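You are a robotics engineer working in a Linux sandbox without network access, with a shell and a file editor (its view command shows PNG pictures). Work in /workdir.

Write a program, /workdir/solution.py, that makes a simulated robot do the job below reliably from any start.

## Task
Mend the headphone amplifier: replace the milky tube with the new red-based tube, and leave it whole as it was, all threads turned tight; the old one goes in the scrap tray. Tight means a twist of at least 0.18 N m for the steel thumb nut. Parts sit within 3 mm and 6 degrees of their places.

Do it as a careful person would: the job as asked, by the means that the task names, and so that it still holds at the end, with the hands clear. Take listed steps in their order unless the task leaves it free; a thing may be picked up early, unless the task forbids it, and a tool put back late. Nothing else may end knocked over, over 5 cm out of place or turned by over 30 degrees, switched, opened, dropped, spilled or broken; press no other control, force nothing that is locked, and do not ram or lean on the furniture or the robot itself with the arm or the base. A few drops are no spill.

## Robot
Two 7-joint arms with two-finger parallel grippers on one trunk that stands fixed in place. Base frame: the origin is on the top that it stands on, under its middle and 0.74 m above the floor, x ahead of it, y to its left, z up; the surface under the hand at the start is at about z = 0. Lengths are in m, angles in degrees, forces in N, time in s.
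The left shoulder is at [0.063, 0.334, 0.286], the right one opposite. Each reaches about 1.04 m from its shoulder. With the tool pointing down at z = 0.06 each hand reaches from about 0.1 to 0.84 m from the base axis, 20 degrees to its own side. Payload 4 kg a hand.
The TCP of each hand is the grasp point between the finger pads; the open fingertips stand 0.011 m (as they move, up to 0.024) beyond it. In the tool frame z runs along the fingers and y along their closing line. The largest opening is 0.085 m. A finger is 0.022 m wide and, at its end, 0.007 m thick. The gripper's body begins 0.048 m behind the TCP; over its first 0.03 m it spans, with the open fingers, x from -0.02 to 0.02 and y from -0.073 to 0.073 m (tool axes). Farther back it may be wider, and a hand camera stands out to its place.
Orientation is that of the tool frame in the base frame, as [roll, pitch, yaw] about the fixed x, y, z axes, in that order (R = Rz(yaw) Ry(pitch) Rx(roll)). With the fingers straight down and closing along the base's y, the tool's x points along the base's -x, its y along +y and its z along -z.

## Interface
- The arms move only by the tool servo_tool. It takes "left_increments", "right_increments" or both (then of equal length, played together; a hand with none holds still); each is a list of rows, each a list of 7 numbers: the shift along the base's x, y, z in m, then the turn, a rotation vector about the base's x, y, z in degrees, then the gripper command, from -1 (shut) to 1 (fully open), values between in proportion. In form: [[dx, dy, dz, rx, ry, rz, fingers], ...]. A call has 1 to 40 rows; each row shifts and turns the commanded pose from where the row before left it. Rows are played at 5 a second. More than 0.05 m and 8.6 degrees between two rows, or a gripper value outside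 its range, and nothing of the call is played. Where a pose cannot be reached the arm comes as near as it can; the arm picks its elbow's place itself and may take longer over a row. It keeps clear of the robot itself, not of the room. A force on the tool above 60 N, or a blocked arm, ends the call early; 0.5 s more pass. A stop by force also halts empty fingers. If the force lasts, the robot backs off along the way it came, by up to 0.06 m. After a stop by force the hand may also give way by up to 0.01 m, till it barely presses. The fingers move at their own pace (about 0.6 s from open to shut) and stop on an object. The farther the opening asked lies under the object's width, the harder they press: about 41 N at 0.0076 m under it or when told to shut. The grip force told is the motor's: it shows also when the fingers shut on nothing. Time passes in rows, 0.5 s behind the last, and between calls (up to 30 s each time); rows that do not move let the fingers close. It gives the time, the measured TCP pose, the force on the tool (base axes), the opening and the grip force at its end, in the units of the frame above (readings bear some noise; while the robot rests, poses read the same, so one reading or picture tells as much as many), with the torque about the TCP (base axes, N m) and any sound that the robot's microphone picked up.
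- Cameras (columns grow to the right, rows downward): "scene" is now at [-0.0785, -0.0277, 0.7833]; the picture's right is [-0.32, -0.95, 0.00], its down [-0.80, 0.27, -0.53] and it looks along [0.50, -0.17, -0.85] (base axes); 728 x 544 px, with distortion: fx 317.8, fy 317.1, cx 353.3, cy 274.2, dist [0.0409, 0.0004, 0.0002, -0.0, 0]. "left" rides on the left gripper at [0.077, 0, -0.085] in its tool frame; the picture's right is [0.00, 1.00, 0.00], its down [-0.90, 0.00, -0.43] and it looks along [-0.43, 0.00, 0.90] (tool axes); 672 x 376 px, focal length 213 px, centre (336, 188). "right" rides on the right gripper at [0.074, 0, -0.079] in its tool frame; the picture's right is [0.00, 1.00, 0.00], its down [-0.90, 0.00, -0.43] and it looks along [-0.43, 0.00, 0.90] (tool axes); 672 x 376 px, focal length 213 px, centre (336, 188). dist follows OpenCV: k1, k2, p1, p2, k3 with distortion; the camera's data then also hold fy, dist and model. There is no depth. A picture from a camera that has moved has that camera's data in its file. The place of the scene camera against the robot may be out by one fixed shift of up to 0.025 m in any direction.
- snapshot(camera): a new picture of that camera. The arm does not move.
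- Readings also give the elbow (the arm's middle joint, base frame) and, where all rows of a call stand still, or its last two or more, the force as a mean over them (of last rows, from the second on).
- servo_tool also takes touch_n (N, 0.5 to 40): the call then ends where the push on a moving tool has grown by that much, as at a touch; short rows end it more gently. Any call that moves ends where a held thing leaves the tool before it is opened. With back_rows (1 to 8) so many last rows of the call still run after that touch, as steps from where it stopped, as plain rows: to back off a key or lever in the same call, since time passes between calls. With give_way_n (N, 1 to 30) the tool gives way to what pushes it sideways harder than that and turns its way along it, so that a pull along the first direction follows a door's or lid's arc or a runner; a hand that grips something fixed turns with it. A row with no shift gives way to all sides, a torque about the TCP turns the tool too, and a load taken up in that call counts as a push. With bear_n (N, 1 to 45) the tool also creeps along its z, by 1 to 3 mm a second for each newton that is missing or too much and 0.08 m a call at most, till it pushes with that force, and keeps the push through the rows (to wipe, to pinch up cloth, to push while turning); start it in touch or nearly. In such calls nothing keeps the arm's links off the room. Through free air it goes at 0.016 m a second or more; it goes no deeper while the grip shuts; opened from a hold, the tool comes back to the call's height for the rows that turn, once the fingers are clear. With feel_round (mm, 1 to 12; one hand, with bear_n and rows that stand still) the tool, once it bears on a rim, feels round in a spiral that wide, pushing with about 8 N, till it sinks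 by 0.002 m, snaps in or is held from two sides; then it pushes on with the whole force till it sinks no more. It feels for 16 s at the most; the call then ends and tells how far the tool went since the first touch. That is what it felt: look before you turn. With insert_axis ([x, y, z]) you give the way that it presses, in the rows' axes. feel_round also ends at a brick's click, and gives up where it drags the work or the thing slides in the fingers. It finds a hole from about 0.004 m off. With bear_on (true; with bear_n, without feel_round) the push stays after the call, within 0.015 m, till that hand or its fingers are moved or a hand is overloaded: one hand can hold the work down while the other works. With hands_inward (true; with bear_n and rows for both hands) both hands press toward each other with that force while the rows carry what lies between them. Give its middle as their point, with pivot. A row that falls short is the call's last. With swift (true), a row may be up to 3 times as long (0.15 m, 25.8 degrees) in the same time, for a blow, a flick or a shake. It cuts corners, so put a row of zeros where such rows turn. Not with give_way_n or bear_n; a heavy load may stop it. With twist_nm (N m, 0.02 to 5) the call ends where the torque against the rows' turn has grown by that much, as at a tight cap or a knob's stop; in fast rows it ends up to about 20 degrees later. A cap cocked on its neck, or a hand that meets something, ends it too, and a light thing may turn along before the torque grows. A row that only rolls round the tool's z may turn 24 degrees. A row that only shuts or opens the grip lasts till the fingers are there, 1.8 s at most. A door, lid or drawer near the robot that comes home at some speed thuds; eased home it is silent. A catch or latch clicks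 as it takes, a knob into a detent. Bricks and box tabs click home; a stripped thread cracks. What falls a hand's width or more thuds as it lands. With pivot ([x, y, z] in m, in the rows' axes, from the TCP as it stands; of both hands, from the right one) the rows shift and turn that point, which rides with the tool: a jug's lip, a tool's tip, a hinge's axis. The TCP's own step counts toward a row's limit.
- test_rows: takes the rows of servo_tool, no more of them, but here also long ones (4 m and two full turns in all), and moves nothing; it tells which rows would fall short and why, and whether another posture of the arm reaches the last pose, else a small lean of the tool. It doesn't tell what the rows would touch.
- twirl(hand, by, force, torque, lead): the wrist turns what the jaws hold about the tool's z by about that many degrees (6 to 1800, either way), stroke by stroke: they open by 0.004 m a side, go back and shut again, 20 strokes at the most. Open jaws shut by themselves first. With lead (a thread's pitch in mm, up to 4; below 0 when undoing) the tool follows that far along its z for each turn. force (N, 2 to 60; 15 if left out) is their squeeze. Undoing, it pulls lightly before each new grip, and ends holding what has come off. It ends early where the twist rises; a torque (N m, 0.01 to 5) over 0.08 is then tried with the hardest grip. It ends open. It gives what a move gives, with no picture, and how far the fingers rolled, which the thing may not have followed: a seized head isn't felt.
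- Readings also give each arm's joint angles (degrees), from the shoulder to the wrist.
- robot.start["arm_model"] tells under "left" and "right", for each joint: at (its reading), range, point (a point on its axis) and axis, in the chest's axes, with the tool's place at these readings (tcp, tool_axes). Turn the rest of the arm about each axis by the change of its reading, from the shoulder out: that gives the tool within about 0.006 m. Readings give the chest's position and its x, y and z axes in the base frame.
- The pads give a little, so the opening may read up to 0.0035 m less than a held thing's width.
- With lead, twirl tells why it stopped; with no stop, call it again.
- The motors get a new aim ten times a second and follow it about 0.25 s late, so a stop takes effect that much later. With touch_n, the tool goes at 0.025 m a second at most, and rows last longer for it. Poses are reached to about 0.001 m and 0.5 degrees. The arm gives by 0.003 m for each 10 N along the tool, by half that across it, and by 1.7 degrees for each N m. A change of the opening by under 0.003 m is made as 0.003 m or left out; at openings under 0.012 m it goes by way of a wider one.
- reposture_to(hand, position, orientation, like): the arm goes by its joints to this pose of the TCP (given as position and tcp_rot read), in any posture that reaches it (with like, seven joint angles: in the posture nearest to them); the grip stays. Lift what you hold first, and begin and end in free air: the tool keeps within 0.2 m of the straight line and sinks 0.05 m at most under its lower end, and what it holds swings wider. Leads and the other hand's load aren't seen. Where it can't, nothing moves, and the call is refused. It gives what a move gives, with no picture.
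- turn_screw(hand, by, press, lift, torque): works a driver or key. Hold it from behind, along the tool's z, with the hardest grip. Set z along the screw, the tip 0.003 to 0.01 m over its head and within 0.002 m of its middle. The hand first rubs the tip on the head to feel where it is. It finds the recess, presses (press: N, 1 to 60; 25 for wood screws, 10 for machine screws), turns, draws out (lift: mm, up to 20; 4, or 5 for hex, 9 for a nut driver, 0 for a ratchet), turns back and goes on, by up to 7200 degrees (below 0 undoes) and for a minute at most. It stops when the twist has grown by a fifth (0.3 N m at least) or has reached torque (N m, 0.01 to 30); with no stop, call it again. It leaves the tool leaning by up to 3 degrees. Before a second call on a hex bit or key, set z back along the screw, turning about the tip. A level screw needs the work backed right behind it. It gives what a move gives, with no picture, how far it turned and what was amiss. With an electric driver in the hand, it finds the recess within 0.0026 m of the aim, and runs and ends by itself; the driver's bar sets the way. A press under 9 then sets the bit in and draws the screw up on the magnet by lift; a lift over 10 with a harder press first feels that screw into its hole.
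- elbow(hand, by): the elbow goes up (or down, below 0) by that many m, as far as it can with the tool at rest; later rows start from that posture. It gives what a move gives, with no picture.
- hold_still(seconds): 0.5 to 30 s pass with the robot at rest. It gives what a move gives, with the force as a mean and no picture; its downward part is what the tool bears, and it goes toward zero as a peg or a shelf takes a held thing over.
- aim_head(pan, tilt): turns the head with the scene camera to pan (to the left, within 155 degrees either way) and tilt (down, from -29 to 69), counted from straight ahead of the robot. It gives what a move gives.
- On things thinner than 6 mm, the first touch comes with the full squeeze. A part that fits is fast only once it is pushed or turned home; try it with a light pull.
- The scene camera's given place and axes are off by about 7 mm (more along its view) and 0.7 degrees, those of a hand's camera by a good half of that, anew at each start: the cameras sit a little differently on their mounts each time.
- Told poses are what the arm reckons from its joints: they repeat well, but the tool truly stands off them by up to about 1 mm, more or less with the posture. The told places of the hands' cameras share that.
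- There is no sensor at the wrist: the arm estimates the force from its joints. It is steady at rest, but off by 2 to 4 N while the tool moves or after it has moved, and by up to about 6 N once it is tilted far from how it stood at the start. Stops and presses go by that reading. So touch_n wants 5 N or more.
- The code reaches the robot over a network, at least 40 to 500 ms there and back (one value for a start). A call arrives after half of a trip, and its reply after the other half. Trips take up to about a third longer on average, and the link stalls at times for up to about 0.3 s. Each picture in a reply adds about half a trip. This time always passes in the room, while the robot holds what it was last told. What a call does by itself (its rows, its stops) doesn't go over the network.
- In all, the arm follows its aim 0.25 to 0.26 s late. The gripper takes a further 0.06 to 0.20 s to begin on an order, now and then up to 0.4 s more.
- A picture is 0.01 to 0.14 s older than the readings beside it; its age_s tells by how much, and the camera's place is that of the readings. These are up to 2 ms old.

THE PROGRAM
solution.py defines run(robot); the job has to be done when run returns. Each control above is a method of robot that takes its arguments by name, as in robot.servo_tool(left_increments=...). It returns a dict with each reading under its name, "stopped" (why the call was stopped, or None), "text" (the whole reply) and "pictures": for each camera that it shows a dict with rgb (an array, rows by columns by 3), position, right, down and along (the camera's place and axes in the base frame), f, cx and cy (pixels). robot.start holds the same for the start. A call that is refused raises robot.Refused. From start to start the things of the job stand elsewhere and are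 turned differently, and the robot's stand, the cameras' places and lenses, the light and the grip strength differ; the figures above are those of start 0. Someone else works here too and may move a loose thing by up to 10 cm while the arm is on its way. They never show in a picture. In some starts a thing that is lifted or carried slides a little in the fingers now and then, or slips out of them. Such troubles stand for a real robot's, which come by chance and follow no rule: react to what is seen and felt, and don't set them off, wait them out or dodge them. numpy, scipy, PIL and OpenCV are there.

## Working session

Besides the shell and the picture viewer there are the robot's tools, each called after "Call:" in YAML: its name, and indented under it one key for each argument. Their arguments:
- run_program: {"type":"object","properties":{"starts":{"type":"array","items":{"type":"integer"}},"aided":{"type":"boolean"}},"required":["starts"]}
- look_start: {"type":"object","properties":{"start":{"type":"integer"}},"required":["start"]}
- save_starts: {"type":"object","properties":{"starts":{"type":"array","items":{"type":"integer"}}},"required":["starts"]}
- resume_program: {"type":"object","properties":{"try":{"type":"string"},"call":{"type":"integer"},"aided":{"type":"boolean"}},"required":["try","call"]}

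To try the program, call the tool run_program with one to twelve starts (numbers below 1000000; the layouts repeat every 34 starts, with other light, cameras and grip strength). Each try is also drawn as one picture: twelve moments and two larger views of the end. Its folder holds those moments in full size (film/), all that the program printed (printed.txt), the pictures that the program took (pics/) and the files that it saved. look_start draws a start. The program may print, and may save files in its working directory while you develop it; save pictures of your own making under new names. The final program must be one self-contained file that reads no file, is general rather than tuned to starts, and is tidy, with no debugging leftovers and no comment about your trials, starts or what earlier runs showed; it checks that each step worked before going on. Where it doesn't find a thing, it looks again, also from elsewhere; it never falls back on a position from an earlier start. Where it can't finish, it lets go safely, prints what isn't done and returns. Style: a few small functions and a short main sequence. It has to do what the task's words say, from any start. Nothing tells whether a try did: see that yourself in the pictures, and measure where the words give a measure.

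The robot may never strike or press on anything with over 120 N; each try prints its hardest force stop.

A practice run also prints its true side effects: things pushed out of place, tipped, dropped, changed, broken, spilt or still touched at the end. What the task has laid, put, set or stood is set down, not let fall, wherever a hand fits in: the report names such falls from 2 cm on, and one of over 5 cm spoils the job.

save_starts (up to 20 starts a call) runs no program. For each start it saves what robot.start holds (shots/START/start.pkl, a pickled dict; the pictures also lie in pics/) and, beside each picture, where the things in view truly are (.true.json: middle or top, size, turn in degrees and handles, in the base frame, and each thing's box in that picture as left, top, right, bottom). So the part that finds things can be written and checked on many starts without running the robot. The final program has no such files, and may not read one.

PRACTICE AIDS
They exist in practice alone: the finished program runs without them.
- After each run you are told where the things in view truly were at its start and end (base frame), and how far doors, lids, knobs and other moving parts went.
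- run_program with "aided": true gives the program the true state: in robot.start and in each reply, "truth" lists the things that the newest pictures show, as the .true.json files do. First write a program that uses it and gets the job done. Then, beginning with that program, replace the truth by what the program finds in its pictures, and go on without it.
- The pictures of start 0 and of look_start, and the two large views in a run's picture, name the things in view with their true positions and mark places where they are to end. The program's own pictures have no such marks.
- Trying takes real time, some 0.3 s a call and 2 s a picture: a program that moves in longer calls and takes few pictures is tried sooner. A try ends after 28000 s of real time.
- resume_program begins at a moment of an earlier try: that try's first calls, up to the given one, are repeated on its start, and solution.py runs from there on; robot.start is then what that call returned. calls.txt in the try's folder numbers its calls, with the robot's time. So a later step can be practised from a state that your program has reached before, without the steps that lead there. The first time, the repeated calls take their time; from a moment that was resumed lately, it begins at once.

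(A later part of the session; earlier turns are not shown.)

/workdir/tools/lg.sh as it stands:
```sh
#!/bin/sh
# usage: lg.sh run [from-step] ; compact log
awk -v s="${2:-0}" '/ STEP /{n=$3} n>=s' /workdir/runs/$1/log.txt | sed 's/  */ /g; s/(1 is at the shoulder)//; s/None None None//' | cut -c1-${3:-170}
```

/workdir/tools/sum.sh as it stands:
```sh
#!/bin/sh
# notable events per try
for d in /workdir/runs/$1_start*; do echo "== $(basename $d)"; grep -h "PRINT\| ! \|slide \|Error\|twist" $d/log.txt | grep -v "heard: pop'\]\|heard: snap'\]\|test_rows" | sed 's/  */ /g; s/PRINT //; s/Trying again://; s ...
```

Call:
run_program:
  starts: [68,71,74,75,76,77,78,79,80,81,82,83]
  aided: true

```text
start 68: the program ran to its end; ended at 1114 s after 676 calls; force stops 0; side effects: none; picture: runs/055_start68/film.png
truly, at the start (base frame, m): tube shield middle [0.366, -0.129, 0.097], turned 135.0 degrees; tube cage middle [0.366, -0.129, 0.105], turned 135.0 degrees; red-based tube middle [0.315, 0.068, 0.014], turned -23.0 degrees; steel thumb nut middle [0.417, -0.18, 0.158], turned 135.0 degrees; steel thumb nut middle [0.315, -0.078, 0.158], turned 135.0 degrees; scrap top [0.525, -0.278, 0.014], turned 135.0 degrees; headphone amplifier middle [0.343, -0.152, 0.085], turned 135.0 degrees; scrap tray middle [0.525, -0.278, 0.023], turned 135.0 degrees
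truly, at the end (base frame, m): tube cage middle [0.37, -0.128, 0.105], turned 134.0 degrees; red-based tube middle [0.369, -0.128, 0.096], turned 97.0 degrees; steel thumb nut middle [0.419, -0.179, 0.158], turned -102.0 degrees; steel thumb nut middle [0.319, -0.076, 0.158], turned 73.0 degrees; milky tube middle [0.531, -0.265, 0.028], turned -161.0 degrees; scrap top [0.526, -0.278, 0.014], turned 135.0 degrees; blue tape carton middle [0.279, -0.583, 0.009], turned 132.0 degrees; red tape carton middle [0.389, -0.7, 0.009], turned 139.0 degrees
the cage slipped out of the fingers
end 18 cpu 71

start 71: the program ran to its end; ended at 1057 s after 581 calls; force stops 0; side effects: none; picture: runs/055_start71/film.png
truly, at the start (base frame, m): tube shield middle [0.183, -0.1, 0.097], turned -90.0 degrees; tube cage middle [0.183, -0.1, 0.105], turned -90.0 degrees; red-based tube middle [0.087, -0.117, 0.014], turned 140.0 degrees; steel thumb nut middle [0.183, -0.028, 0.158], turned -90.0 degrees; steel thumb nut middle [0.183, -0.172, 0.158], turned -90.0 degrees; scrap top [0.175, 0.118, 0.014], turned -90.0 degrees; amp leaflet middle [0.518, -0.476, 0.133], turned -92.0 degrees; headphone amplifier middle [0.215, -0.1, 0.085], turned -90.0 degrees; blue tape carton middle [0.565, 0.16, 0.009], turned -93.0 degrees; black project board middle [0.26, -0.1, 0.011], turned -90.0 degrees
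truly, at the end (base frame, m): tube shield middle [0.183, -0.102, 0.097], turned -78.0 degrees; tube cage middle [0.182, -0.102, 0.105], turned -89.0 degrees; steel thumb nut middle [0.181, -0.03, 0.158], turned -94.0 degrees; steel thumb nut middle [0.184, -0.174, 0.158], turned 77.0 degrees; milky tube middle [0.161, 0.118, 0.028], turned -29.0 degrees; scrap top [0.175, 0.117, 0.014], turned -90.0 degrees; yellow band t-shirt middle [0.273, -0.665, 0.035], its own corners (two of the hem, then the upper outer ends) [[0.193, -0.659, 0.002], [0.272, -0.639, 0.001], [0.291, -0.763, 0.001], [0.213, -0.592, 0.003]], the middle of its top edge [0.366, -0.717, 0.002], 18% lying open; small brown tray middle [0.098, -0.768, 0.009], turned -90.0 degrees; blue patch plug middle [0.02, 0.607, 0.006], turned 0.0 degrees; orange patch lead middle [0.07, 0.563, 0.003]; blue patch plug middle [-0.02, 0.607, 0.006], turned 0.0 degrees; blue patch lead middle [0.0, 0.507, 0.003]; orange patch plug middle [0.05, 0.463, 0.006], turned 0.0 degrees; orange cloth middle [0.31, 0.534, 0.018], its own corners [[0.297, 0.542, 0.001], [0.24, 0.448, 0.002], [0.333, 0.529, 0.003], [0.354, 0.663, -0.001]], 29% lying open; white patch lead middle [-0.07, 0.562, 0.003]; white patch plug middle [-0.05, 0.463, 0.006], turned 0.0 degrees
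end 18 cpu 75

start 74: the program ran to its end; ended at 1191 s after 553 calls; force stops 0; side effects: none; picture: runs/055_start74/film.png
truly, at the start (base frame, m): tube shield middle [0.183, -0.1, 0.097], turned -90.0 degrees; tube cage middle [0.183, -0.1, 0.105], turned -90.0 degrees; red-based tube middle [0.153, -0.272, 0.024], turned -12.0 degrees; steel thumb nut middle [0.183, -0.028, 0.158], turned -90.0 degrees; steel thumb nut middle [0.183, -0.172, 0.158], turned -90.0 degrees; scrap top [0.175, 0.118, 0.014], turned -90.0 degrees; amp leaflet middle [0.52, -0.5, 0.133], turned -89.0 degrees; headphone amplifier middle [0.215, -0.1, 0.085], turned -90.0 degrees; blue tape carton middle [0.565, 0.16, 0.009], turned -93.0 degrees; black project board middle [0.26, -0.1, 0.011], turned -90.0 degrees
truly, at the end (base frame, m): tube shield middle [0.182, -0.098, 0.097], turned -91.0 degrees; tube cage middle [0.182, -0.098, 0.105], turned -91.0 degrees; steel thumb nut middle [0.183, -0.026, 0.158], turned -92.0 degrees; steel thumb nut middle [0.182, -0.17, 0.158], turned 81.0 degrees; milky tube middle [0.174, 0.115, 0.028], turned 6.0 degrees; scrap top [0.176, 0.118, 0.014], turned -90.0 degrees; yellow band t-shirt middle [0.273, -0.665, 0.035], its own corners (two of the hem, then the upper outer ends) [[0.193, -0.659, 0.002], [0.272, -0.639, 0.001], [0.291, -0.763, 0.001], [0.213, -0.592, 0.003]], the middle of its top edge [0.366, -0.717, 0.002], 18% lying open; blue patch plug middle [0.02, 0.607, 0.006], turned 0.0 degrees; small brown tray middle [0.098, -0.768, 0.009], turned -90.0 degrees; orange patch lead middle [0.07, 0.563, 0.003]; blue patch plug middle [-0.02, 0.607, 0.006], turned 0.0 degrees; blue patch lead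 middle [0.0, 0.507, 0.003]; orange patch plug middle [0.05, 0.463, 0.006], turned 0.0 degrees; orange cloth middle [0.31, 0.534, 0.018], its own corners [[0.297, 0.542, 0.001], [0.24, 0.448, 0.002], [0.333, 0.529, 0.003], [0.354, 0.663, -0.001]], 29% lying open; white patch lead middle [-0.07, 0.562, 0.003]; white patch plug middle [-0.05, 0.463, 0.006], turned 0.0 degrees
end 18 cpu 88

start 75: the program ran to its end; ended at 1097 s after 588 calls; force stops 0; side effects: none; picture: runs/055_start75/film.png
truly, at the start (base frame, m): tube shield middle [0.366, -0.129, 0.097], turned 135.0 degrees; tube cage middle [0.366, -0.129, 0.105], turned 135.0 degrees; output tube middle [0.395, -0.159, 0.096], turned 135.0 degrees; output tube middle [0.336, -0.1, 0.096], turned 135.0 degrees; red-based tube middle [0.325, 0.055, 0.014], turned -40.0 degrees; steel thumb nut middle [0.416, -0.18, 0.158], turned 135.0 degrees; steel thumb nut middle [0.315, -0.078, 0.158], turned 135.0 degrees; scrap top [0.525, -0.278, 0.014], turned 135.0 degrees; headphone amplifier middle [0.343, -0.152, 0.085], turned 135.0 degrees; scrap tray middle [0.525, -0.278, 0.023], turned 135.0 degrees; blue tape carton middle [0.279, -0.583, 0.009], turned 132.0 degrees; red tape carton middle [0.389, -0.7, 0.009], turned 139.0 degrees; black project board middle [0.311, -0.184, 0.011], turned 135.0 degrees; orange cloth middle [0.724, -0.668, 0.018], its own corners [[0.739, -0.664, 0.001], [0.713, -0.557, 0.002], [0.705, -0.68, 0.003], [0.784, -0.79, -0.001]], 29% lying open
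truly, at the end (base frame, m): tube cage middle [0.367, -0.129, 0.105], turned 135.0 degrees; red-based tube middle [0.366, -0.13, 0.096], turned 66.0 degrees; steel thumb nut middle [0.417, -0.181, 0.158], turned -59.0 degrees; steel thumb nut middle [0.316, -0.079, 0.158], turned 138.0 degrees; milky tube middle [0.516, -0.263, 0.028], turned 2.0 degrees; scrap top [0.526, -0.278, 0.014], turned 135.0 degrees; blue tape carton middle [0.279, -0.583, 0.009], turned 132.0 degrees; red tape carton middle [0.389, -0.7, 0.009], turned 139.0 degrees
end 18 cpu 77

start 76: the program ran to its end; ended at 1086 s after 585 calls; force stops 0; side effects: none; picture: runs/055_start76/film.png
truly, at the start (base frame, m): tube shield middle [0.366, -0.129, 0.097], turned 135.0 degrees; tube cage middle [0.366, -0.129, 0.105], turned 135.0 degrees; output tube middle [0.395, -0.159, 0.096], turned 135.0 degrees; output tube middle [0.336, -0.1, 0.096], turned 135.0 degrees; red-based tube middle [0.3, 0.051, 0.018], turned -2.0 degrees; steel thumb nut middle [0.417, -0.18, 0.158], turned 135.0 degrees; steel thumb nut middle [0.315, -0.078, 0.158], turned 135.0 degrees; scrap top [0.525, -0.278, 0.014], turned 135.0 degrees; scrap tray middle [0.525, -0.278, 0.023], turned 135.0 degrees; headphone amplifier middle [0.343, -0.152, 0.085], turned 135.0 degrees; blue tape carton middle [0.279, -0.583, 0.009], turned 132.0 degrees; red tape carton middle [0.389, -0.7, 0.009], turned 139.0 degrees; black project board middle [0.311, -0.184, 0.011], turned 135.0 degrees
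truly, at the end (base frame, m): tube cage middle [0.365, -0.129, 0.105], turned 135.0 degrees; red-based tube middle [0.365, -0.129, 0.096], turned -154.0 degrees; steel thumb nut middle [0.416, -0.18, 0.158], turned -60.0 degrees; steel thumb nut middle [0.314, -0.078, 0.158], turned -98.0 degrees; milky tube middle [0.522, -0.27, 0.028], turned -128.0 degrees; scrap top [0.525, -0.277, 0.014], turned 135.0 degrees; blue tape carton middle [0.279, -0.583, 0.009], turned 132.0 degrees; red tape carton middle [0.389, -0.7, 0.009], turned 139.0 degrees
end 18 cpu 69

start 77: the program ran to its end; ended at 1012 s after 552 calls; force stops 0; side effects: none; picture: runs/055_start77/film.png
truly, at the start (base frame, m): tube shield middle [0.183, -0.1, 0.097], turned -90.0 degrees; tube cage middle [0.183, -0.1, 0.105], turned -90.0 degrees; red-based tube middle [0.122, -0.243, 0.021], turned 140.0 degrees; steel thumb nut middle [0.183, -0.028, 0.158], turned -90.0 degrees; steel thumb nut middle [0.183, -0.172, 0.158], turned -90.0 degrees; scrap top [0.175, 0.118, 0.014], turned -90.0 degrees; amp leaflet middle [0.534, -0.557, 0.133], turned -93.0 degrees; blue tape carton middle [0.565, 0.16, 0.009], turned -93.0 degrees; red tape carton middle [0.57, 0.32, 0.009], turned -86.0 degrees; headphone amplifier middle [0.215, -0.1, 0.085], turned -90.0 degrees
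truly, at the end (base frame, m): tube shield middle [0.182, -0.099, 0.097], turned -90.0 degrees; tube cage middle [0.183, -0.098, 0.105], turned -90.0 degrees; steel thumb nut middle [0.183, -0.027, 0.158], turned -125.0 degrees; steel thumb nut middle [0.183, -0.171, 0.158], turned 78.0 degrees; milky tube middle [0.161, 0.118, 0.028], turned -29.0 degrees; scrap top [0.176, 0.118, 0.014], turned -90.0 degrees; yellow band t-shirt middle [0.273, -0.665, 0.035], its own corners (two of the hem, then the upper outer ends) [[0.193, -0.659, 0.002], [0.272, -0.639, 0.001], [0.291, -0.763, 0.001], [0.213, -0.592, 0.003]], the middle of its top edge [0.366, -0.717, 0.002], 18% lying open; small brown tray middle [0.098, -0.768, 0.009], turned -90.0 degrees; blue patch plug middle [0.02, 0.607, 0.006], turned 0.0 degrees; orange patch lead middle [0.07, 0.563, 0.003]; blue patch plug middle [-0.02, 0.607, 0.006], turned 0.0 degrees; blue patch lead middle [0.0, 0.507, 0.003]; orange patch plug middle [0.05, 0.463, 0.006], turned 0.0 degrees; orange cloth middle [0.31, 0.534, 0.018], its own corners [[0.297, 0.542, 0.001], [0.24, 0.448, 0.002], [0.333, 0.529, 0.003], [0.354, 0.663, -0.001]], 29% lying open; white patch lead middle [-0.07, 0.562, 0.003]; white patch plug middle [-0.05, 0.463, 0.006], turned 0.0 degrees
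end 18 cpu 83

start 78: the program ran to its end; ended at 842 s after 305 calls; force stops 0; side effects: none; picture: runs/055_start78/film.png
truly, at the start (base frame, m): tube shield middle [0.233, 0.25, 0.097], turned -90.0 degrees; tube cage middle [0.233, 0.25, 0.105], turned -90.0 degrees; red-based tube middle [0.074, -0.073, 0.014], turned -141.0 degrees; steel thumb nut middle [0.233, 0.322, 0.158], turned -90.0 degrees; steel thumb nut middle [0.233, 0.178, 0.158], turned -90.0 degrees; scrap top [0.225, 0.468, 0.014], turned -90.0 degrees; headphone amplifier middle [0.265, 0.25, 0.085], turned -90.0 degrees; amp leaflet middle [0.593, -0.15, 0.133], turned -90.0 degrees; black project board middle [0.31, 0.25, 0.011], turned -90.0 degrees; blue tape carton middle [0.615, 0.51, 0.009], turned -93.0 degrees; scrap tray middle [0.225, 0.468, 0.023], turned -90.0 degrees
truly, at the end (base frame, m): tube shield middle [0.233, 0.249, 0.097], turned -90.0 degrees; tube cage middle [0.233, 0.249, 0.105], turned -90.0 degrees; red-based tube middle [0.364, -0.014, 0.046], turned -75.0 degrees; steel thumb nut middle [0.289, -0.016, 0.018], turned -165.0 degrees; steel thumb nut middle [0.227, 0.194, 0.164], turned 45.0 degrees; scrap top [0.225, 0.468, 0.014], turned -90.0 degrees; orange patch plug middle [0.1, 0.813, 0.006], turned 0.0 degrees; orange patch plug middle [0.14, 0.813, 0.006], turned 0.0 degrees; white patch plug middle [0.0, 0.813, 0.006], turned 0.0 degrees; scrap tray middle [0.225, 0.468, 0.023], turned -90.0 degrees; blue patch lead middle [0.05, 0.857, 0.003]; purple patch lead middle [0.19, 0.858, 0.003]; white patch plug middle [-0.04, 0.813, 0.006], turned 0.0 degrees; small brown tray middle [0.148, -0.418, 0.009], turned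 -90.0 degrees; orange patch lead middle [0.12, 0.913, 0.003]
the right thumb nut slipped out of the fingers
the right thumb nut was not found
there is no way to move the right thumb nut
the right thumb nut was not found
the right thumb nut was not found
the right thumb nut was not found
the right thumb nut was not found
the right thumb nut was not found
the right thumb nut was not found
the right thumb nut was not found
the right thumb nut was not found
the right thumb nut was not found
Stopped: the right thumb nut could not be put on the mat. Not done: op
end 5 cpu 244

start 79: the program ran to its end; ended at 1137 s after 605 calls; force stops 0; side effects: none; picture: runs/055_start79/film.png
truly, at the start (base frame, m): tube shield middle [0.183, -0.1, 0.097], turned -90.0 degrees; tube cage middle [0.183, -0.1, 0.105], turned -90.0 degrees; red-based tube middle [0.216, -0.37, 0.024], turned -70.0 degrees; steel thumb nut middle [0.183, -0.028, 0.158], turned -90.0 degrees; steel thumb nut middle [0.183, -0.172, 0.158], turned -90.0 degrees; scrap top [0.175, 0.118, 0.014], turned -90.0 degrees; amp leaflet middle [0.53, -0.491, 0.133], turned -92.0 degrees; blue tape carton middle [0.565, 0.16, 0.009], turned -93.0 degrees; red tape carton middle [0.57, 0.32, 0.009], turned -86.0 degrees; headphone amplifier middle [0.215, -0.1, 0.085], turned -90.0 degrees; black project board middle [0.26, -0.1, 0.011], turned -90.0 degrees
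truly, at the end (base frame, m): tube shield middle [0.184, -0.099, 0.097], turned -90.0 degrees; tube cage middle [0.184, -0.098, 0.105], turned -90.0 degrees; steel thumb nut middle [0.184, -0.026, 0.158], turned -126.0 degrees; steel thumb nut middle [0.183, -0.17, 0.158], turned 82.0 degrees; milky tube middle [0.168, 0.121, 0.028], turned -27.0 degrees; scrap top [0.176, 0.119, 0.014], turned -90.0 degrees; yellow band t-shirt middle [0.273, -0.665, 0.035], its own corners (two of the hem, then the upper outer ends) [[0.193, -0.659, 0.002], [0.272, -0.639, 0.001], [0.291, -0.763, 0.001], [0.213, -0.592, 0.003]], the middle of its top edge [0.366, -0.717, 0.002], 18% lying open; small brown tray middle [0.098, -0.768, 0.009], turned -90.0 degrees; blue patch plug middle [0.02, 0.607, 0.006], turned 0.0 degrees; orange patch lead middle [0.07, 0.563, 0.003]; blue patch plug middle [-0.02, 0.607, 0.006], turned 0.0 degrees; blue patch lead middle [0.0, 0.507, 0.003]; orange patch plug middle [0.05, 0.463, 0.006], turned 0.0 degrees; orange cloth middle [0.31, 0.534, 0.018], its own corners [[0.297, 0.542, 0.001], [0.24, 0.448, 0.002], [0.333, 0.529, 0.003], [0.354, 0.663, -0.001]], 29% lying open; white patch lead middle [-0.07, 0.562, 0.003]; white patch plug middle [-0.05, 0.463, 0.006], turned 0.0 degrees
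the new tube is not where it was
the left arm fell short
end 18 cpu 124

start 80: the program ran to its end; ended at 1041 s after 553 calls; force stops 0; side effects: none; picture: runs/055_start80/film.png
truly, at the start (base frame, m): tube shield middle [0.183, -0.1, 0.097], turned -90.0 degrees; tube cage middle [0.183, -0.1, 0.105], turned -90.0 degrees; red-based tube middle [0.191, -0.301, 0.024], turned -2.0 degrees; steel thumb nut middle [0.183, -0.028, 0.158], turned -90.0 degrees; steel thumb nut middle [0.183, -0.172, 0.158], turned -90.0 degrees; scrap top [0.175, 0.118, 0.014], turned -90.0 degrees; blue tape carton middle [0.565, 0.16, 0.009], turned -93.0 degrees; amp leaflet middle [0.53, -0.487, 0.133], turned -91.0 degrees; headphone amplifier middle [0.215, -0.1, 0.085], turned -90.0 degrees; black project board middle [0.26, -0.1, 0.011], turned -90.0 degrees
truly, at the end (base frame, m): tube shield middle [0.183, -0.1, 0.097], turned -90.0 degrees; tube cage middle [0.184, -0.099, 0.105], turned -90.0 degrees; output tube middle [0.184, -0.057, 0.096], turned -90.0 degrees; steel thumb nut middle [0.184, -0.027, 0.158], turned -131.0 degrees; steel thumb nut middle [0.183, -0.171, 0.158], turned 56.0 degrees; milky tube middle [0.161, 0.112, 0.028], turned -27.0 degrees; scrap top [0.176, 0.118, 0.014], turned -90.0 degrees; yellow band t-shirt middle [0.273, -0.665, 0.035], its own corners (two of the hem, then the upper outer ends) [[0.193, -0.659, 0.002], [0.272, -0.639, 0.001], [0.291, -0.763, 0.001], [0.213, -0.592, 0.003]], the middle of its top edge [0.366, -0.717, 0.002], 18% lying open; small brown tray middle [0.098, -0.768, 0.009], turned -90.0 degrees; blue patch plug middle [0.02, 0.607, 0.006], turned 0.0 degrees; orange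 patch lead middle [0.07, 0.563, 0.003]; blue patch plug middle [-0.02, 0.607, 0.006], turned 0.0 degrees; blue patch lead middle [0.0, 0.507, 0.003]; orange patch plug middle [0.05, 0.463, 0.006], turned 0.0 degrees; orange cloth middle [0.31, 0.534, 0.018], its own corners [[0.297, 0.542, 0.001], [0.24, 0.448, 0.002], [0.333, 0.529, 0.003], [0.354, 0.663, -0.001]], 29% lying open; white patch lead middle [-0.07, 0.562, 0.003]
end 18 cpu 52

start 81: the program ran to its end; ended at 1168 s after 558 calls; force stops 0; side effects: none; picture: runs/055_start81/film.png
truly, at the start (base frame, m): tube shield middle [0.366, -0.129, 0.097], turned 135.0 degrees; tube cage middle [0.366, -0.129, 0.105], turned 135.0 degrees; output tube middle [0.395, -0.159, 0.096], turned 135.0 degrees; output tube middle [0.336, -0.1, 0.096], turned 135.0 degrees; red-based tube middle [0.28, 0.097, 0.014], turned -97.0 degrees; steel thumb nut middle [0.417, -0.18, 0.158], turned 135.0 degrees; steel thumb nut middle [0.315, -0.078, 0.158], turned 135.0 degrees; scrap top [0.525, -0.278, 0.014], turned 135.0 degrees; headphone amplifier middle [0.343, -0.152, 0.085], turned 135.0 degrees; scrap tray middle [0.525, -0.278, 0.023], turned 135.0 degrees
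truly, at the end (base frame, m): tube cage middle [0.368, -0.13, 0.105], turned 134.0 degrees; red-based tube middle [0.367, -0.13, 0.096], turned -175.0 degrees; steel thumb nut middle [0.418, -0.181, 0.158], turned -73.0 degrees; steel thumb nut middle [0.317, -0.079, 0.158], turned -72.0 degrees; milky tube middle [0.523, -0.274, 0.028], turned -8.0 degrees; scrap top [0.526, -0.278, 0.014], turned 135.0 degrees; blue tape carton middle [0.279, -0.583, 0.009], turned 132.0 degrees; red tape carton middle [0.389, -0.7, 0.009], turned 139.0 degrees
the retainer bar slipped out of the fingers
end 18 cpu 51

start 82: the program ran to its end; ended at 961 s after 547 calls; force stops 0; side effects: none; picture: runs/055_start82/film.png
truly, at the start (base frame, m): tube shield middle [0.183, -0.1, 0.097], turned -90.0 degrees; tube cage middle [0.183, -0.1, 0.105], turned -90.0 degrees; red-based tube middle [0.072, -0.226, 0.014], turned -111.0 degrees; steel thumb nut middle [0.183, -0.028, 0.158], turned -90.0 degrees; steel thumb nut middle [0.183, -0.172, 0.158], turned -90.0 degrees; scrap top [0.175, 0.118, 0.014], turned -90.0 degrees; amp leaflet middle [0.532, -0.565, 0.133], turned -91.0 degrees; blue tape carton middle [0.565, 0.16, 0.009], turned -93.0 degrees; yellow band t-shirt middle [0.273, -0.665, 0.035], its own corners (two of the hem, then the upper outer ends) [[0.193, -0.659, 0.002], [0.272, -0.639, 0.001], [0.291, -0.763, 0.001], [0.213, -0.592, 0.003]], the middle of its top edge [0.366, -0.717, 0.002], 18% lying open; headphone amplifier middle [0.215, -0.1, 0.085], turned -90.0 degrees
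truly, at the end (base frame, m): tube shield middle [0.184, -0.099, 0.097], turned -91.0 degrees; tube cage middle [0.184, -0.098, 0.105], turned -91.0 degrees; steel thumb nut middle [0.184, -0.026, 0.158], turned -94.0 degrees; steel thumb nut middle [0.182, -0.17, 0.158], turned -99.0 degrees; milky tube middle [0.171, 0.108, 0.028], turned 133.0 degrees; scrap top [0.175, 0.118, 0.014], turned -90.0 degrees; yellow band t-shirt middle [0.273, -0.665, 0.035], its own corners (two of the hem, then the upper outer ends) [[0.193, -0.659, 0.002], [0.272, -0.639, 0.001], [0.291, -0.763, 0.001], [0.213, -0.592, 0.003]], the middle of its top edge [0.366, -0.717, 0.002], 18% lying open; small brown tray middle [0.098, -0.768, 0.009], turned -90.0 degrees; blue patch plug middle [0.02, 0.607, 0.006], turned 0.0 degrees; orange patch lead middle [0.07, 0.563, 0.003]; blue patch plug middle [-0.02, 0.607, 0.006], turned 0.0 degrees; blue patch lead middle [0.0, 0.507, 0.003]; orange patch plug middle [0.05, 0.463, 0.006], turned 0.0 degrees; orange cloth middle [0.31, 0.534, 0.018], its own corners [[0.297, 0.542, 0.001], [0.24, 0.448, 0.002], [0.333, 0.529, 0.003], [0.354, 0.663, -0.001]], 29% lying open; white patch lead middle [-0.07, 0.562, 0.003]; white patch plug middle [-0.05, 0.463, 0.006], turned 0.0 degrees
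end 18 cpu 59

start 83: the program ran to its end; ended at 1270 s after 583 calls; force stops 0; side effects: none; picture: runs/055_start83/film.png
truly, at the start (base frame, m): tube shield middle [0.233, 0.25, 0.097], turned -90.0 degrees; tube cage middle [0.233, 0.25, 0.105], turned -90.0 degrees; red-based tube middle [0.205, 0.041, 0.024], turned 134.0 degrees; steel thumb nut middle [0.233, 0.322, 0.158], turned -90.0 degrees; steel thumb nut middle [0.233, 0.178, 0.158], turned -90.0 degrees; scrap top [0.225, 0.468, 0.014], turned -90.0 degrees; amp leaflet middle [0.566, -0.043, 0.133], turned -90.0 degrees; headphone amplifier middle [0.265, 0.25, 0.085], turned -90.0 degrees; black project board middle [0.31, 0.25, 0.011], turned -90.0 degrees; yellow band t-shirt middle [0.323, -0.315, 0.035], its own corners (two of the hem, then the upper outer ends) [[0.243, -0.309, 0.002], [0.322, -0.289, 0.001], [0.341, -0.413, 0.001], [0.263, -0.242, 0.003]], the middle of its top edge [0.416, -0.367, 0.002], 18% lying open; scrap tray middle [0.225, 0.468, 0.023], turned -90.0 degrees
truly, at the end (base frame, m): tube shield middle [0.231, 0.249, 0.097], turned -89.0 degrees; retainer bar middle [0.23, 0.247, 0.142], turned -89.0 degrees; tube cage middle [0.23, 0.248, 0.105], turned -89.0 degrees; output tube middle [0.23, 0.29, 0.096], turned -90.0 degrees; red-based tube middle [0.231, 0.248, 0.096], turned -180.0 degrees; steel thumb nut middle [0.23, 0.32, 0.158], turned -96.0 degrees; steel thumb nut middle [0.231, 0.176, 0.158], turned 75.0 degrees; milky tube middle [0.216, 0.459, 0.028], turned 35.0 degrees; scrap top [0.224, 0.467, 0.014], turned -90.0 degrees; orange patch plug middle [0.1, 0.813, 0.006], turned 0.0 degrees; orange patch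 plug middle [0.14, 0.813, 0.006], turned 0.0 degrees; white patch plug middle [0.0, 0.813, 0.006], turned 0.0 degrees; scrap tray middle [0.224, 0.467, 0.023], turned -90.0 degrees; blue patch lead middle [0.05, 0.857, 0.003]; white patch plug middle [-0.04, 0.813, 0.006], turned 0.0 degrees; small brown tray middle [0.148, -0.418, 0.009], turned -90.0 degrees
end 18 cpu 84
```

```bash
cd /workdir && tools/lg.sh 055_start78 5 170 | head -70; tools/sum.sh 055 130 8 | grep -v "^$" | cut -c1-200
```

```text
[272] STEP 5 transfer right thumb nut
[272] plan right right thumb nut on_the_mat 0.85 top_h 265.0 175.0 10.0 / 0 0 180 hold 0.0 0.0 26.0 / 180 0 90 
[277] #14 standing amplifier sup 0.89 0.6 -0.6 0.0 / 0 0 0 err [-0.4 -0.6 -0.5] yaw 0.3 
[281] #15 standing amplifier sup 0.89 0.6 -0.6 0.0 / 0 0 0 err [-0.5 -0.6 -0.5] yaw 0.3 
[286] took 0.026 33.3 q [ 83. 38. 20. 79. -13. 65. -60.] F [ 0.5 -1.2 3.2]
[371] free? False 0.1824 [ 2. 1.8 -7.2]
[381] free? False 0.183 [ 3.2 3.7 -7.6]
[391] free? True 0.1898 [ 0.6 -0.9 -1.4]
[393] slide servo_tool right thumb nut [ -7. 15. -30.] tilt 90 z 0.194
[393] ! servo_tool ['stopped in row 7 (right hand): the held thing left the tool; the commanded pose is now the measured one'] [0.2331, 0.1776, 0.2121] [-1.1, -3.2, -3.3]
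[393] PRINT Trying again: the right thumb nut slipped out of the fingers
[401] #16 standing right thumb nut sup 0.22 200.8 -55.8 10.0 / 0 0 161 err [-111.3 64.9 -0.5] 
[401] #16 standing right thumb nut sup 0.14 72.4 -8.1 164.0 / -90 90 0 err [ 5.7 -16.6 0. ] tilt 90 cpu 1.3
[401] #16 standing right thumb nut sup 0.22 63.1 4.3 166.0 / 180 0 -19 err [10.6 -7.3 -5.5] tilt 90 
[407] #17 standing right thumb nut sup 0.13 68.4 -0.9 151.0 / 0 0 161 err [ 5.4 -12.6 -5.5] tilt 90 
[407] #17 standing right thumb nut sup 0.17 -56.8 -94.4 13.0 / -50 90 0 err [ -82.7 107.6 -151. ] tilt 90 cpu 2.0
[407] #17 standing right thumb nut sup 0.07 69.4 0.9 166.0 / 180 0 -19 err [ 7.1 -13.6 -5.5] tilt 90 
[416] #18 standing right thumb nut sup 0.14 71.4 -1.2 151.0 / 0 0 161 err [ 5.1 -15.5 -5.5] tilt 90 
[416] #18 standing right thumb nut sup 0.10 262.0 -221.0 13.0 / 80 90 0 err [-283.8 2.2 -5. ] cpu 3.1
[416] #18 standing right thumb nut sup 0.17 71.3 -1.4 166.0 / 180 0 -19 err [ 4.9 -15.5 -5.5] tilt 90 
[429] #19 standing right thumb nut sup 0.23 285.3 250.2 0.0 / 0 0 161 err [194.9 -19. -10.5] 
[429] #19 standing right thumb nut sup 0.26 -149.7 -187.9 13.0 / -19 90 0 err [-179.6 198.1 -151. ] tilt 90 cpu 4.3
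[429] #19 standing right thumb nut sup 0.18 99.4 -38.6 75.0 / 180 0 -19 err [-32.3 -43.6 -96.5] tilt 90 
[429] #20 standing right thumb nut sup 0.21 -144.1 -184.9 0.0 / 0 0 34 err [-179. 199.6 -156.5] tilt 90 
[429] #20 standing right thumb nut sup 0.30 -150.5 -186.3 13.0 / -20 90 0 err [-177.8 199. -151. ] tilt 90 
[429] #20 standing right thumb nut sup 0.14 -147.2 -185.0 15.0 / -180 0 -146 err [-179.1 202.7 -156.5] tilt 90 
[455] #21 standing right thumb nut sup 0.33 55.1 -8.5 151.0 / 0 0 161 err [-2.3 0.7 -5.5] tilt 90 
[455] #21 standing right thumb nut sup 0.14 -45.1 -130.9 13.0 / -60 90 0 err [-118.4 96.9 -151. ] tilt 90 cpu 1.4
[455] #21 standing right thumb nut sup 0.18 103.5 -32.7 75.0 / 180 0 -19 err [-26.3 -47.7 -96.5] tilt 90 
[460] #22 standing right thumb nut sup 0.21 55.5 -7.5 151.0 / 0 0 150 err [-1.3 0.3 -5.5] tilt 90 
[460] #22 standing right thumb nut sup 0.13 65.1 -75.9 13.0 / 60 90 0 err [ -76.1 -13.2 -151. ] tilt 90 
[460] #22 standing right thumb nut sup 0.21 55.4 -8.3 166.0 / 180 0 -30 err [-2. 0.4 -5.5] tilt 90 
[464] #23 standing right thumb nut sup 0.13 70.8 0.9 151.0 / 0 0 161 err [ 7.2 -15. -5.5] tilt 90 
[464] #23 standing right thumb nut sup 0.33 -50.3 -187.6 13.0 / 2 90 0 err [-181.8 98.3 -151. ] tilt 90 cpu 1.8
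[464] #23 standing right thumb nut sup 0.13 73.3 -0.8 166.0 / 180 0 -19 err [ 5.5 -17.5 -5.5] tilt 90 
[464] #24 standing right thumb nut sup 0.04 -42.6 -188.0 0.0 / 0 0 -0 err [-181.9 98. -156.5] tilt 90 
[464] #24 standing right thumb nut sup 0.35 -50.4 -188.0 13.0 / 3 90 0 err [-182.3 98.3 -151. ] tilt 90 
[464] #24 standing right thumb nut sup 0.03 -43.4 -187.8 15.0 / -180 0 180 err [-181.8 98.9 -156.5] tilt 90 
[475] #25 standing right thumb nut sup 0.14 70.7 1.8 151.0 / 0 0 161 err [ 8. -14.9 -5.5] tilt 90 
[475] #25 standing right thumb nut sup 0.30 -151.8 -214.9 13.0 / -140 90 0 err [-204.2 213. -151. ] tilt 90 cpu 3.2
[475] #25 standing right thumb nut sup 0.08 71.8 4.4 166.0 / 180 0 -19 err [ 10.6 -16. -5.5] tilt 90 
[475] #26 standing right thumb nut sup 0.15 -120.2 -272.1 0.0 / 0 0 108 err [-266.2 175.6 -156.5] tilt 90 
[475] #26 standing right thumb nut sup 0.26 -152.7 -214.6 13.0 / -139 90 0 err [-203.8 213.9 -151. ] tilt 90 
[475] #26 standing right thumb nut sup 0.18 -182.7 -216.4 15.0 / 180 0 -72 err [-210.5 238.1 -156.5] tilt 90 
[488] #27 standing right thumb nut sup 0.09 69.0 -2.3 151.0 / 0 0 161 err [ 4. -13.2 -5.5] tilt 90 
[488] #27 standing right thumb nut sup 0.28 -62.9 -226.8 13.0 / -142 90 0 err [-216.2 124.3 -151. ] tilt 90 cpu 4.7
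[488] #27 standing right thumb nut sup 0.07 70.2 -1.7 166.0 / 180 0 -19 err [ 4.6 -14.4 -5.5] tilt 90 
[488] #28 standing right thumb nut sup 0.12 -67.2 -224.7 0.0 / 0 0 108 err [-218.7 122.6 -156.5] tilt 90 
[488] #28 standing right thumb nut sup 0.28 -63.3 -226.3 13.0 / -145 90 0 err [-216. 124.8 -151. ] tilt 90 
[488] #28 standing right thumb nut sup 0.18 -127.6 -219.5 15.0 / 180 0 -72 err [-213.5 183. -156.5] tilt 90 
[488] PRINT Trying again: the right thumb nut was not found
[514] #29 standing right thumb nut sup 0.12 74.3 0.6 151.0 / 0 0 161 err [ 6.9 -18.5 -5.5] tilt 90 
[514] #29 standing right thumb nut sup 0.17 72.3 -7.5 164.0 / -90 90 0 err [ 6.3 -16.5 0. ] tilt 90 cpu 1.2
[514] #29 standing right thumb nut sup 0.13 75.5 1.0 166.0 / 180 0 -19 err [ 7.3 -19.7 -5.5] tilt 90 
[520] #30 standing right thumb nut sup 0.10 68.3 -0.8 151.0 / 0 0 161 err [ 5.4 -12.5 -5.5] tilt 90 
[520] #30 standing right thumb nut sup 0.17 236.7 -189.9 13.0 / 60 90 0 err [-251.8 25. -5. ] cpu 2.2
[520] #30 standing right thumb nut sup 0.16 95.2 -39.4 75.0 / 180 0 -19 err [-33.1 -39.4 -96.5] tilt 90 
[529] #31 standing right thumb nut sup 0.23 145.7 -51.4 10.0 / 0 0 161 err [-107. 120. -0.5] 
[529] #31 standing right thumb nut sup 0.16 263.7 -204.2 13.0 / 90 90 0 err [-267. 1.8 -5. ] cpu 3.4
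[529] #31 standing right thumb nut sup 0.20 98.5 95.8 75.0 / 180 0 -19 err [102.1 -42.5 -96.5] tilt 90 
[541] #32 standing right thumb nut sup 0.24 293.0 250.6 0.0 / 0 0 161 err [195.3 -26.7 -10.5] 
[541] #32 standing right thumb nut sup 0.22 -141.7 -180.6 13.0 / 31 90 0 err [-178.5 190.7 -151. ] tilt 90 cpu 5.4
[541] #32 standing right thumb nut sup 0.17 -198.3 -268.6 15.0 / 180 0 -19 err [-262.8 253.7 -156.5] tilt 90 
[568] #33 standing right thumb nut sup 0.34 55.0 -8.8 151.0 / 0 0 161 err [-2.5 0.8 -5.5] tilt 90 
[568] #33 standing right thumb nut sup 0.28 -45.5 -133.0 13.0 / -70 90 0 err [-119.9 98.5 -151. ] tilt 90 cpu 1.4
[568] #33 standing right thumb nut sup 0.25 107.5 96.2 75.0 / 180 0 -19 err [102.5 -51.5 -96.5] tilt 90 
[573] #34 standing right thumb nut sup 0.27 98.1 45.9 60.0 / 0 0 150 err [ 52.2 -42.2 -96.5] tilt 90 
[573] #34 standing right thumb nut sup 0.00 55.0 -16.3 164.0 / -90 90 0 err [-2.5 0.8 0. ] tilt 90 
[573] #34 standing right thumb nut sup 0.27 98.7 46.5 75.0 / 180 0 -30 err [ 52.8 -42.8 -96.5] tilt 90 
[578] #35 standing right thumb nut sup 0.10 71.3 0.8 151.0 / 0 0 161 err [ 7.1 -15.5 -5.5] tilt 90 
== 055_start68
[423] slide servo_tool cage [ -1. 1. -99.] tilt 0 z 0.204
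[423] ! servo_tool ['stopped in row 5 (right hand): the held thing left the tool'] [0.3669, -0.1297, 0.2441] [-0.2, 1.2, -5.4] 0.0
[423]  the cage slipped out of the fingers
[609] ! servo_tool ['the right tool went since the first touch: [-0.0003, 0.0014, -0.0102]', 'stopped in row 2 (right hand): it sa
t-0.06,0.03 t-0.17,-0.09 t-0.14,-0.07 t-0.23,-0.12 t-0.18,-0.06 t-0.22,-0.16 t-0.19,-0.15 t-0.18,-0.11 t-0.11,-0.03 t0.01,0.15 t0.09,0.29 t-0.09,-0.01 t-0.01,0.07 t-0.12,-0.04 t0.00,0.07 t-0.03,0.10 t
== 055_start71
[704] slide servo_tool left thumb nut [-0. 1. -3.] tilt 0 z 0.202
[708] slide servo_tool left thumb nut [-1. -0. -3.] tilt 0 z 0.167
[712] slide servo_tool left thumb nut [ 2. -1. -2.] tilt 0 z 0.166
t0.11,0.17 t0.07,0.15 t0.47,0.56 t0.36,0.50 t0.12,0.15 t0.11,0.18 t0.18,0.23 t0.13,0.19 t0.13,0.21 t0.09,0.16 t0.37,0.56 t0.36,0.51 [1046] Done: the new tube is in, both thumb nuts are tight and the m
== 055_start74
[122] slide servo_tool new tube [-1. 3. 1.] tilt 90 z 0.049
t0.04,0.15 t0.03,0.11 t0.04,0.11 t0.28,0.44 t0.28,0.38 t0.09,0.14 t0.03,0.07 t0.27,0.41 [1171] slide servo_tool right thumb nut [-2. 1. 1.] tilt 0 z 0.157
t0.26,0.40 [1179] Done: the new tube is in, both thumb nuts are tight and the milky tube lies in the scrap tray.
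== 055_start75
t-0.09,0.01 t-0.06,-0.00 t-0.01,0.08 t-0.14,-0.06 t0.08,0.22 t0.12,0.27 t-0.04,0.00 t0.01,0.07 t0.12,0.28 t0.12,0.22 [1088] Done: the new tube is in, both thumb nuts are tight and the milky tube lies 
== 055_start76
t0.08,0.15 t-0.06,0.01 t0.17,0.37 [886] slide servo_tool left thumb nut [ 1. -3. 1.] tilt 0 z 0.157
t0.13,0.23 t-0.10,-0.03 t-0.08,0.07 t-0.15,0.02 [1053] slide servo_tool right thumb nut [-2. 2. 1.] tilt 0 z 0.157
t0.14,0.30 t0.03,0.17 [1078] Done: the new tube is in, both thumb nuts are tight and the milky tube lies in the scrap tray.
== 055_start77
t0.04,0.17 t-0.01,0.07 t0.28,0.45 t0.16,0.26 t0.02,0.08 t0.00,0.10 t-0.07,0.03 t0.18,0.39 t0.21,0.38 [1002] Done: the new tube is in, both thumb nuts are tight and the milky tube lies in the scrap tra
== 055_start78
[103] slide servo_tool new tube [ 1. 1. -4.] tilt 1 z 0.235
[393] slide servo_tool right thumb nut [ -7. 15. -30.] tilt 90 z 0.194
[393] ! servo_tool ['stopped in row 7 (right hand): the held thing left the tool'] [0.2331, 0.1776, 0.2121] [-1.1, -3.2, -3.3] 0.0
[393]  the right thumb nut slipped out of the fingers
[488]  the right thumb nut was not found
[602]  there is no way to move the right thumb nut
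[670]  the right thumb nut was not found
[689]  the right thumb nut was not found
== 055_start79
[93]  the new tube is not where it was
[140] ! servo_tool ['left hand out of reach, approached as far as the arm can: row 5 (row 5: the arm would meet the other arm; sho
[140]  the left arm fell short
[232] slide servo_tool new tube [-2. -3. 0.] tilt 91 z 0.049
[240] slide servo_tool new tube [-0. 0. -2.] tilt 2 z 0.235
t0.03,0.12 t-0.01,0.06 t0.15,0.23 t0.02,0.12 t0.37,0.48 t0.27,0.45 t0.04,0.10 t0.16,0.31 t0.17,0.30 t0.19,0.32 t0.29,0.36 [1121] Done: the new tube is in, both thumb nuts are tight and the milky tube 
== 055_start80
t0.02,0.12 t-0.00,0.12 t0.21,0.38 t0.10,0.23 t0.05,0.15 t-0.07,-0.02 t-0.06,0.01 t-0.10,-0.02 t0.01,0.06 t-0.15,-0.06 t0.23,0.33 t0.14,0.30 [1029] Done: the new tube is in, both thumb nuts are tight a
== 055_start81
[102] slide servo_tool new tube [-0. -0. -4.] tilt 1 z 0.05
[472] slide servo_tool retainer bar [ -1. 0. -17.] tilt 0 z 0.159
[472] ! servo_tool ['stopped in row 5 (right hand): the held thing left the tool'] [0.3667, -0.1309, 0.1802] [0.4, 0.6, -1.2] 0.01
[472]  the retainer bar slipped out of the fingers
[737] slide servo_tool cage [-0. 0. -5.] tilt 0 z 0.241
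t0.12,0.17 t0.09,0.16 t0.30,0.46 t0.27,0.46 t0.09,0.14 t0.09,0.14 t0.28,0.46 t0.28,0.36 [1158] Done: the new tube is in, both thumb nuts are tight and the milky tube lies in the scrap tray.
== 055_start82
t-0.00,0.09 t-0.02,0.08 t0.02,0.13 t-0.06,0.03 t0.25,0.35 t0.22,0.33 t-0.04,0.10 t0.01,0.07 t0.27,0.45 t0.22,0.36 [950] Done: the new tube is in, both thumb nuts are tight and the milky tube lies in t
== 055_start83
t-0.11,-0.04 t-0.16,-0.13 t-0.10,0.00 t0.11,0.25 t0.12,0.24 t-0.10,0.02 t-0.09,0.03 t0.08,0.24 t0.10,0.24 [1258] Done: the new tube is in, both thumb nuts are tight and the milky tube lies in the scra
```

View /workdir/runs/055_start78/film.png

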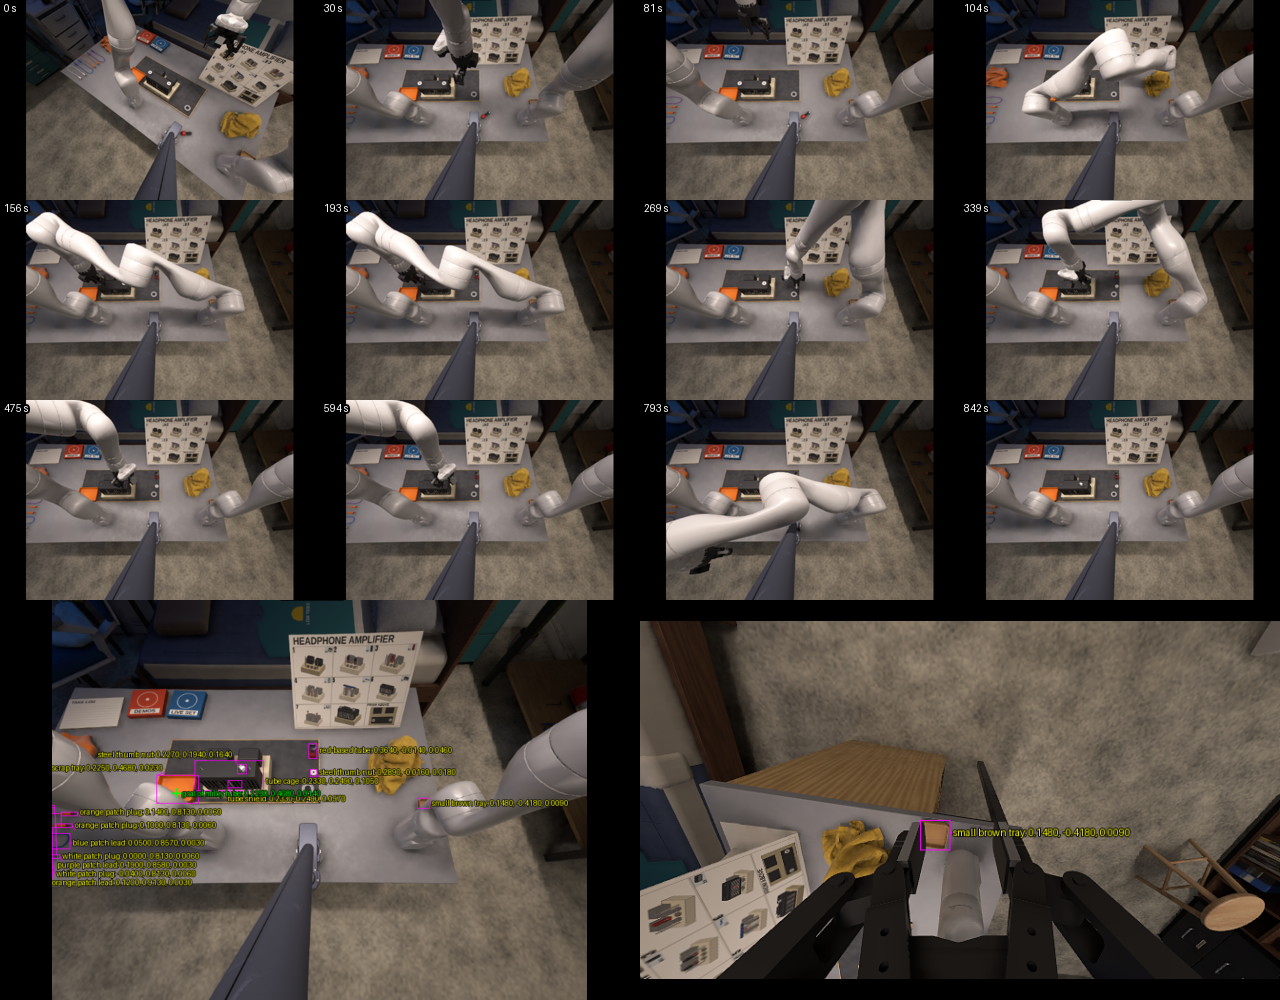

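```bash
cd /workdir && for d in runs/0[2-5]*_start*; do [ -f $d/log.txt ] || continue; grep -q "LAB" $d/log.txt && continue; n=$(grep -c "slipped out" $d/log.txt); if [ $n -gt 0 ]; then echo "$(basename $d) $(grep -B3 'slipped out' $d/log.txt | grep -h 'slide\|slipped' | tail -2 | sed 's/  */ /g; s/PRINT Trying again: //; s/slide servo_tool//; s/ out of the fingers//' | tr '\n' ' ' | cut -c1-150) $(grep -c 'Done:' $d/log.txt)"; fi; done; echo; for r in $(ls runs | cut -c1-3 | sort -u); do t=0; for d in runs/${r}_start*; do [ -f $d/log.txt ] && ! grep -q LAB $d/log.txt && grep -q "STEP 1 " $d/log.txt && t=$((t+1)); done; echo -n "$r:$t "; done
```

```text
028_start0 [63] PRINT Not done: the new tube slipped  0
028_start1 [582] PRINT Not done: the cage slipped  0
029_start1 [612] the cage slipped  0
038_start27 [80]  new tube [ 6. 5. -25.] tilt 92 z 0.039 [80] the new tube slipped  0
039_start8 [577]  retainer bar [ -7. -6. -81.] tilt 0 z 0.199 [577] the retainer bar slipped  1
040_start9 [91]  new tube [ 10. 4. -22.] tilt 98 z 0.045 [91] the new tube slipped  1
043_start24 [671]  cage [ 14. -1. -119.] tilt 0 z 0.175 [671] the cage slipped  0
046_start9 [874]  left thumb nut [ -1. 10. -109.] tilt 0 z 0.127 [874] the left thumb nut slipped  1
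047_start42 [1329]  right thumb nut [ -2. -8. -14.] tilt 153 z 0.178 [1329] the right thumb nut slipped  0
047_start45 [395]  right thumb nut [ -26. -26. -130.] tilt 90 z 0.202 [395] the right thumb nut slipped  0
050_start53 [836]  cage [ 7. -9. -167.] tilt 0 z 0.223 [836] the cage slipped  1
051_start68 [661]  left thumb nut [ -15. -11. -105.] tilt 90 z 0.128 [661] the left thumb nut slipped  0
055_start68 [423]  cage [ -1. 1. -99.] tilt 0 z 0.204 [423] the cage slipped  1
055_start78 [393]  right thumb nut [ -7. 15. -30.] tilt 90 z 0.194 [393] the right thumb nut slipped  0
055_start81 [472]  retainer bar [ -1. 0. -17.] tilt 0 z 0.159 [472] the retainer bar slipped  1

003:0 004:0 005:0 006:0 007:0 008:0 009:0 010:0 011:0 012:0 013:0 014:0 015:0 016:0 017:0 018:0 019:0 020:0 021:0 022:0 023:0 024:0 025:0 026:3 027:3 028:3 029:6 030:0 031:0 032:0 033:0 034:8 035:0 036:12 037:0 038:4 039:8 040:12 041:0 042:0 043:12 044:0 045:0 046:12 047:12 048:0 049:12 050:2 051:12 052:0 053:0 054:0 055:12 
```

```bash
cd /workdir && tools/lg.sh 055_start68 15 150 | grep -v "standing\|held" | head -60
```

```text
[666] STEP 15 transfer left thumb nut
[666] plan right left thumb nut in_its_seat 0.85 top_h -72.8 -0.6 151.0 / 0 0 0 hold 0.0 0.0 26.0 / 180 0 0 
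[683] took 0.0251 26.2 q [ 56. 38. -29. 122. 38. 29. 21.] F [ 0.5 2.1 -2.9]
[699] push True from -72.4 0.3 167.0 / -0 0 3 to -71.8 0.5 157.1 / 0 0 3 F [ 0.1 1.8 -1.1]
[704] free? False 0.1821 [ 3.1 -1.5 -11.8]
[704] let go left thumb nut -72.7 0.1 156.5 / 0 -0 133 F [ 3.1 -1.5 -11.8] w 0.0251
[707] STEP 16 tighten left thumb nut
[720] twist mean -0.06 top 0.03
[733] twist mean -0.17 top -0.09
[746] twist mean -0.14 top -0.07
[767] twist mean -0.23 top -0.12
[806] twist mean -0.18 top -0.06
[826] twist mean -0.22 top -0.16
[840] twist mean -0.19 top -0.15
[853] twist mean -0.18 top -0.11
[872] twist mean -0.11 top -0.03
[888] twist mean 0.01 top 0.15
[901] twist mean 0.09 top 0.29
[901] let go left thumb nut -72.2 -1.3 148.5 / 0 -0 -88 F [ 1.1 0.9 -1.2] w 0.026
[903] STEP 17 transfer right thumb nut
[903] plan right right thumb nut in_its_seat 0.85 top_h 71.2 -0.5 151.0 / 0 0 0 hold 0.0 0.0 26.0 / 180 0 180 
[921] took 0.0251 26.5 q [ 86. 31. 2. 134. -4. 15. -125.] F [0.5 1.2 0.1]
[935] push True from 72.0 0.4 166.7 / 0 -0 -156 to 71.8 -0.0 159.6 / 0 -0 -156 F [-1.2 1.4 -0.9]
[940] free? True 0.1875 [-1.1 0.6 -2.6]
[948] push True from 71.9 -0.2 166.9 / 0 0 -156 to 72.1 0.1 159.2 / 0 -0 -156 F [-0.7 1.3 -0.4]
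[952] free? False 0.1826 [ -1.5 2.3 -16.7]
[952] let go right thumb nut 70.9 -2.2 158.1 / -0 -0 -25 F [ -1.5 2.3 -16.7] w 0.0251
[956] STEP 18 tighten right thumb nut
[972] twist mean -0.09 top -0.01
[989] twist mean -0.01 top 0.07
[1003] twist mean -0.12 top -0.04
[1061] twist mean 0.00 top 0.07
[1074] twist mean -0.03 top 0.10
[1088] twist mean -0.02 top 0.17
[1101] twist mean 0.16 top 0.28
[1101] let go right thumb nut 70.0 -3.0 148.9 / 0 -0 -40 F [-1.3 -0.3 -8.9] w 0.0257
[1104] PRINT Done: the new tube is in, both thumb nuts are tight and the milky tube lies in the scrap tray.
```

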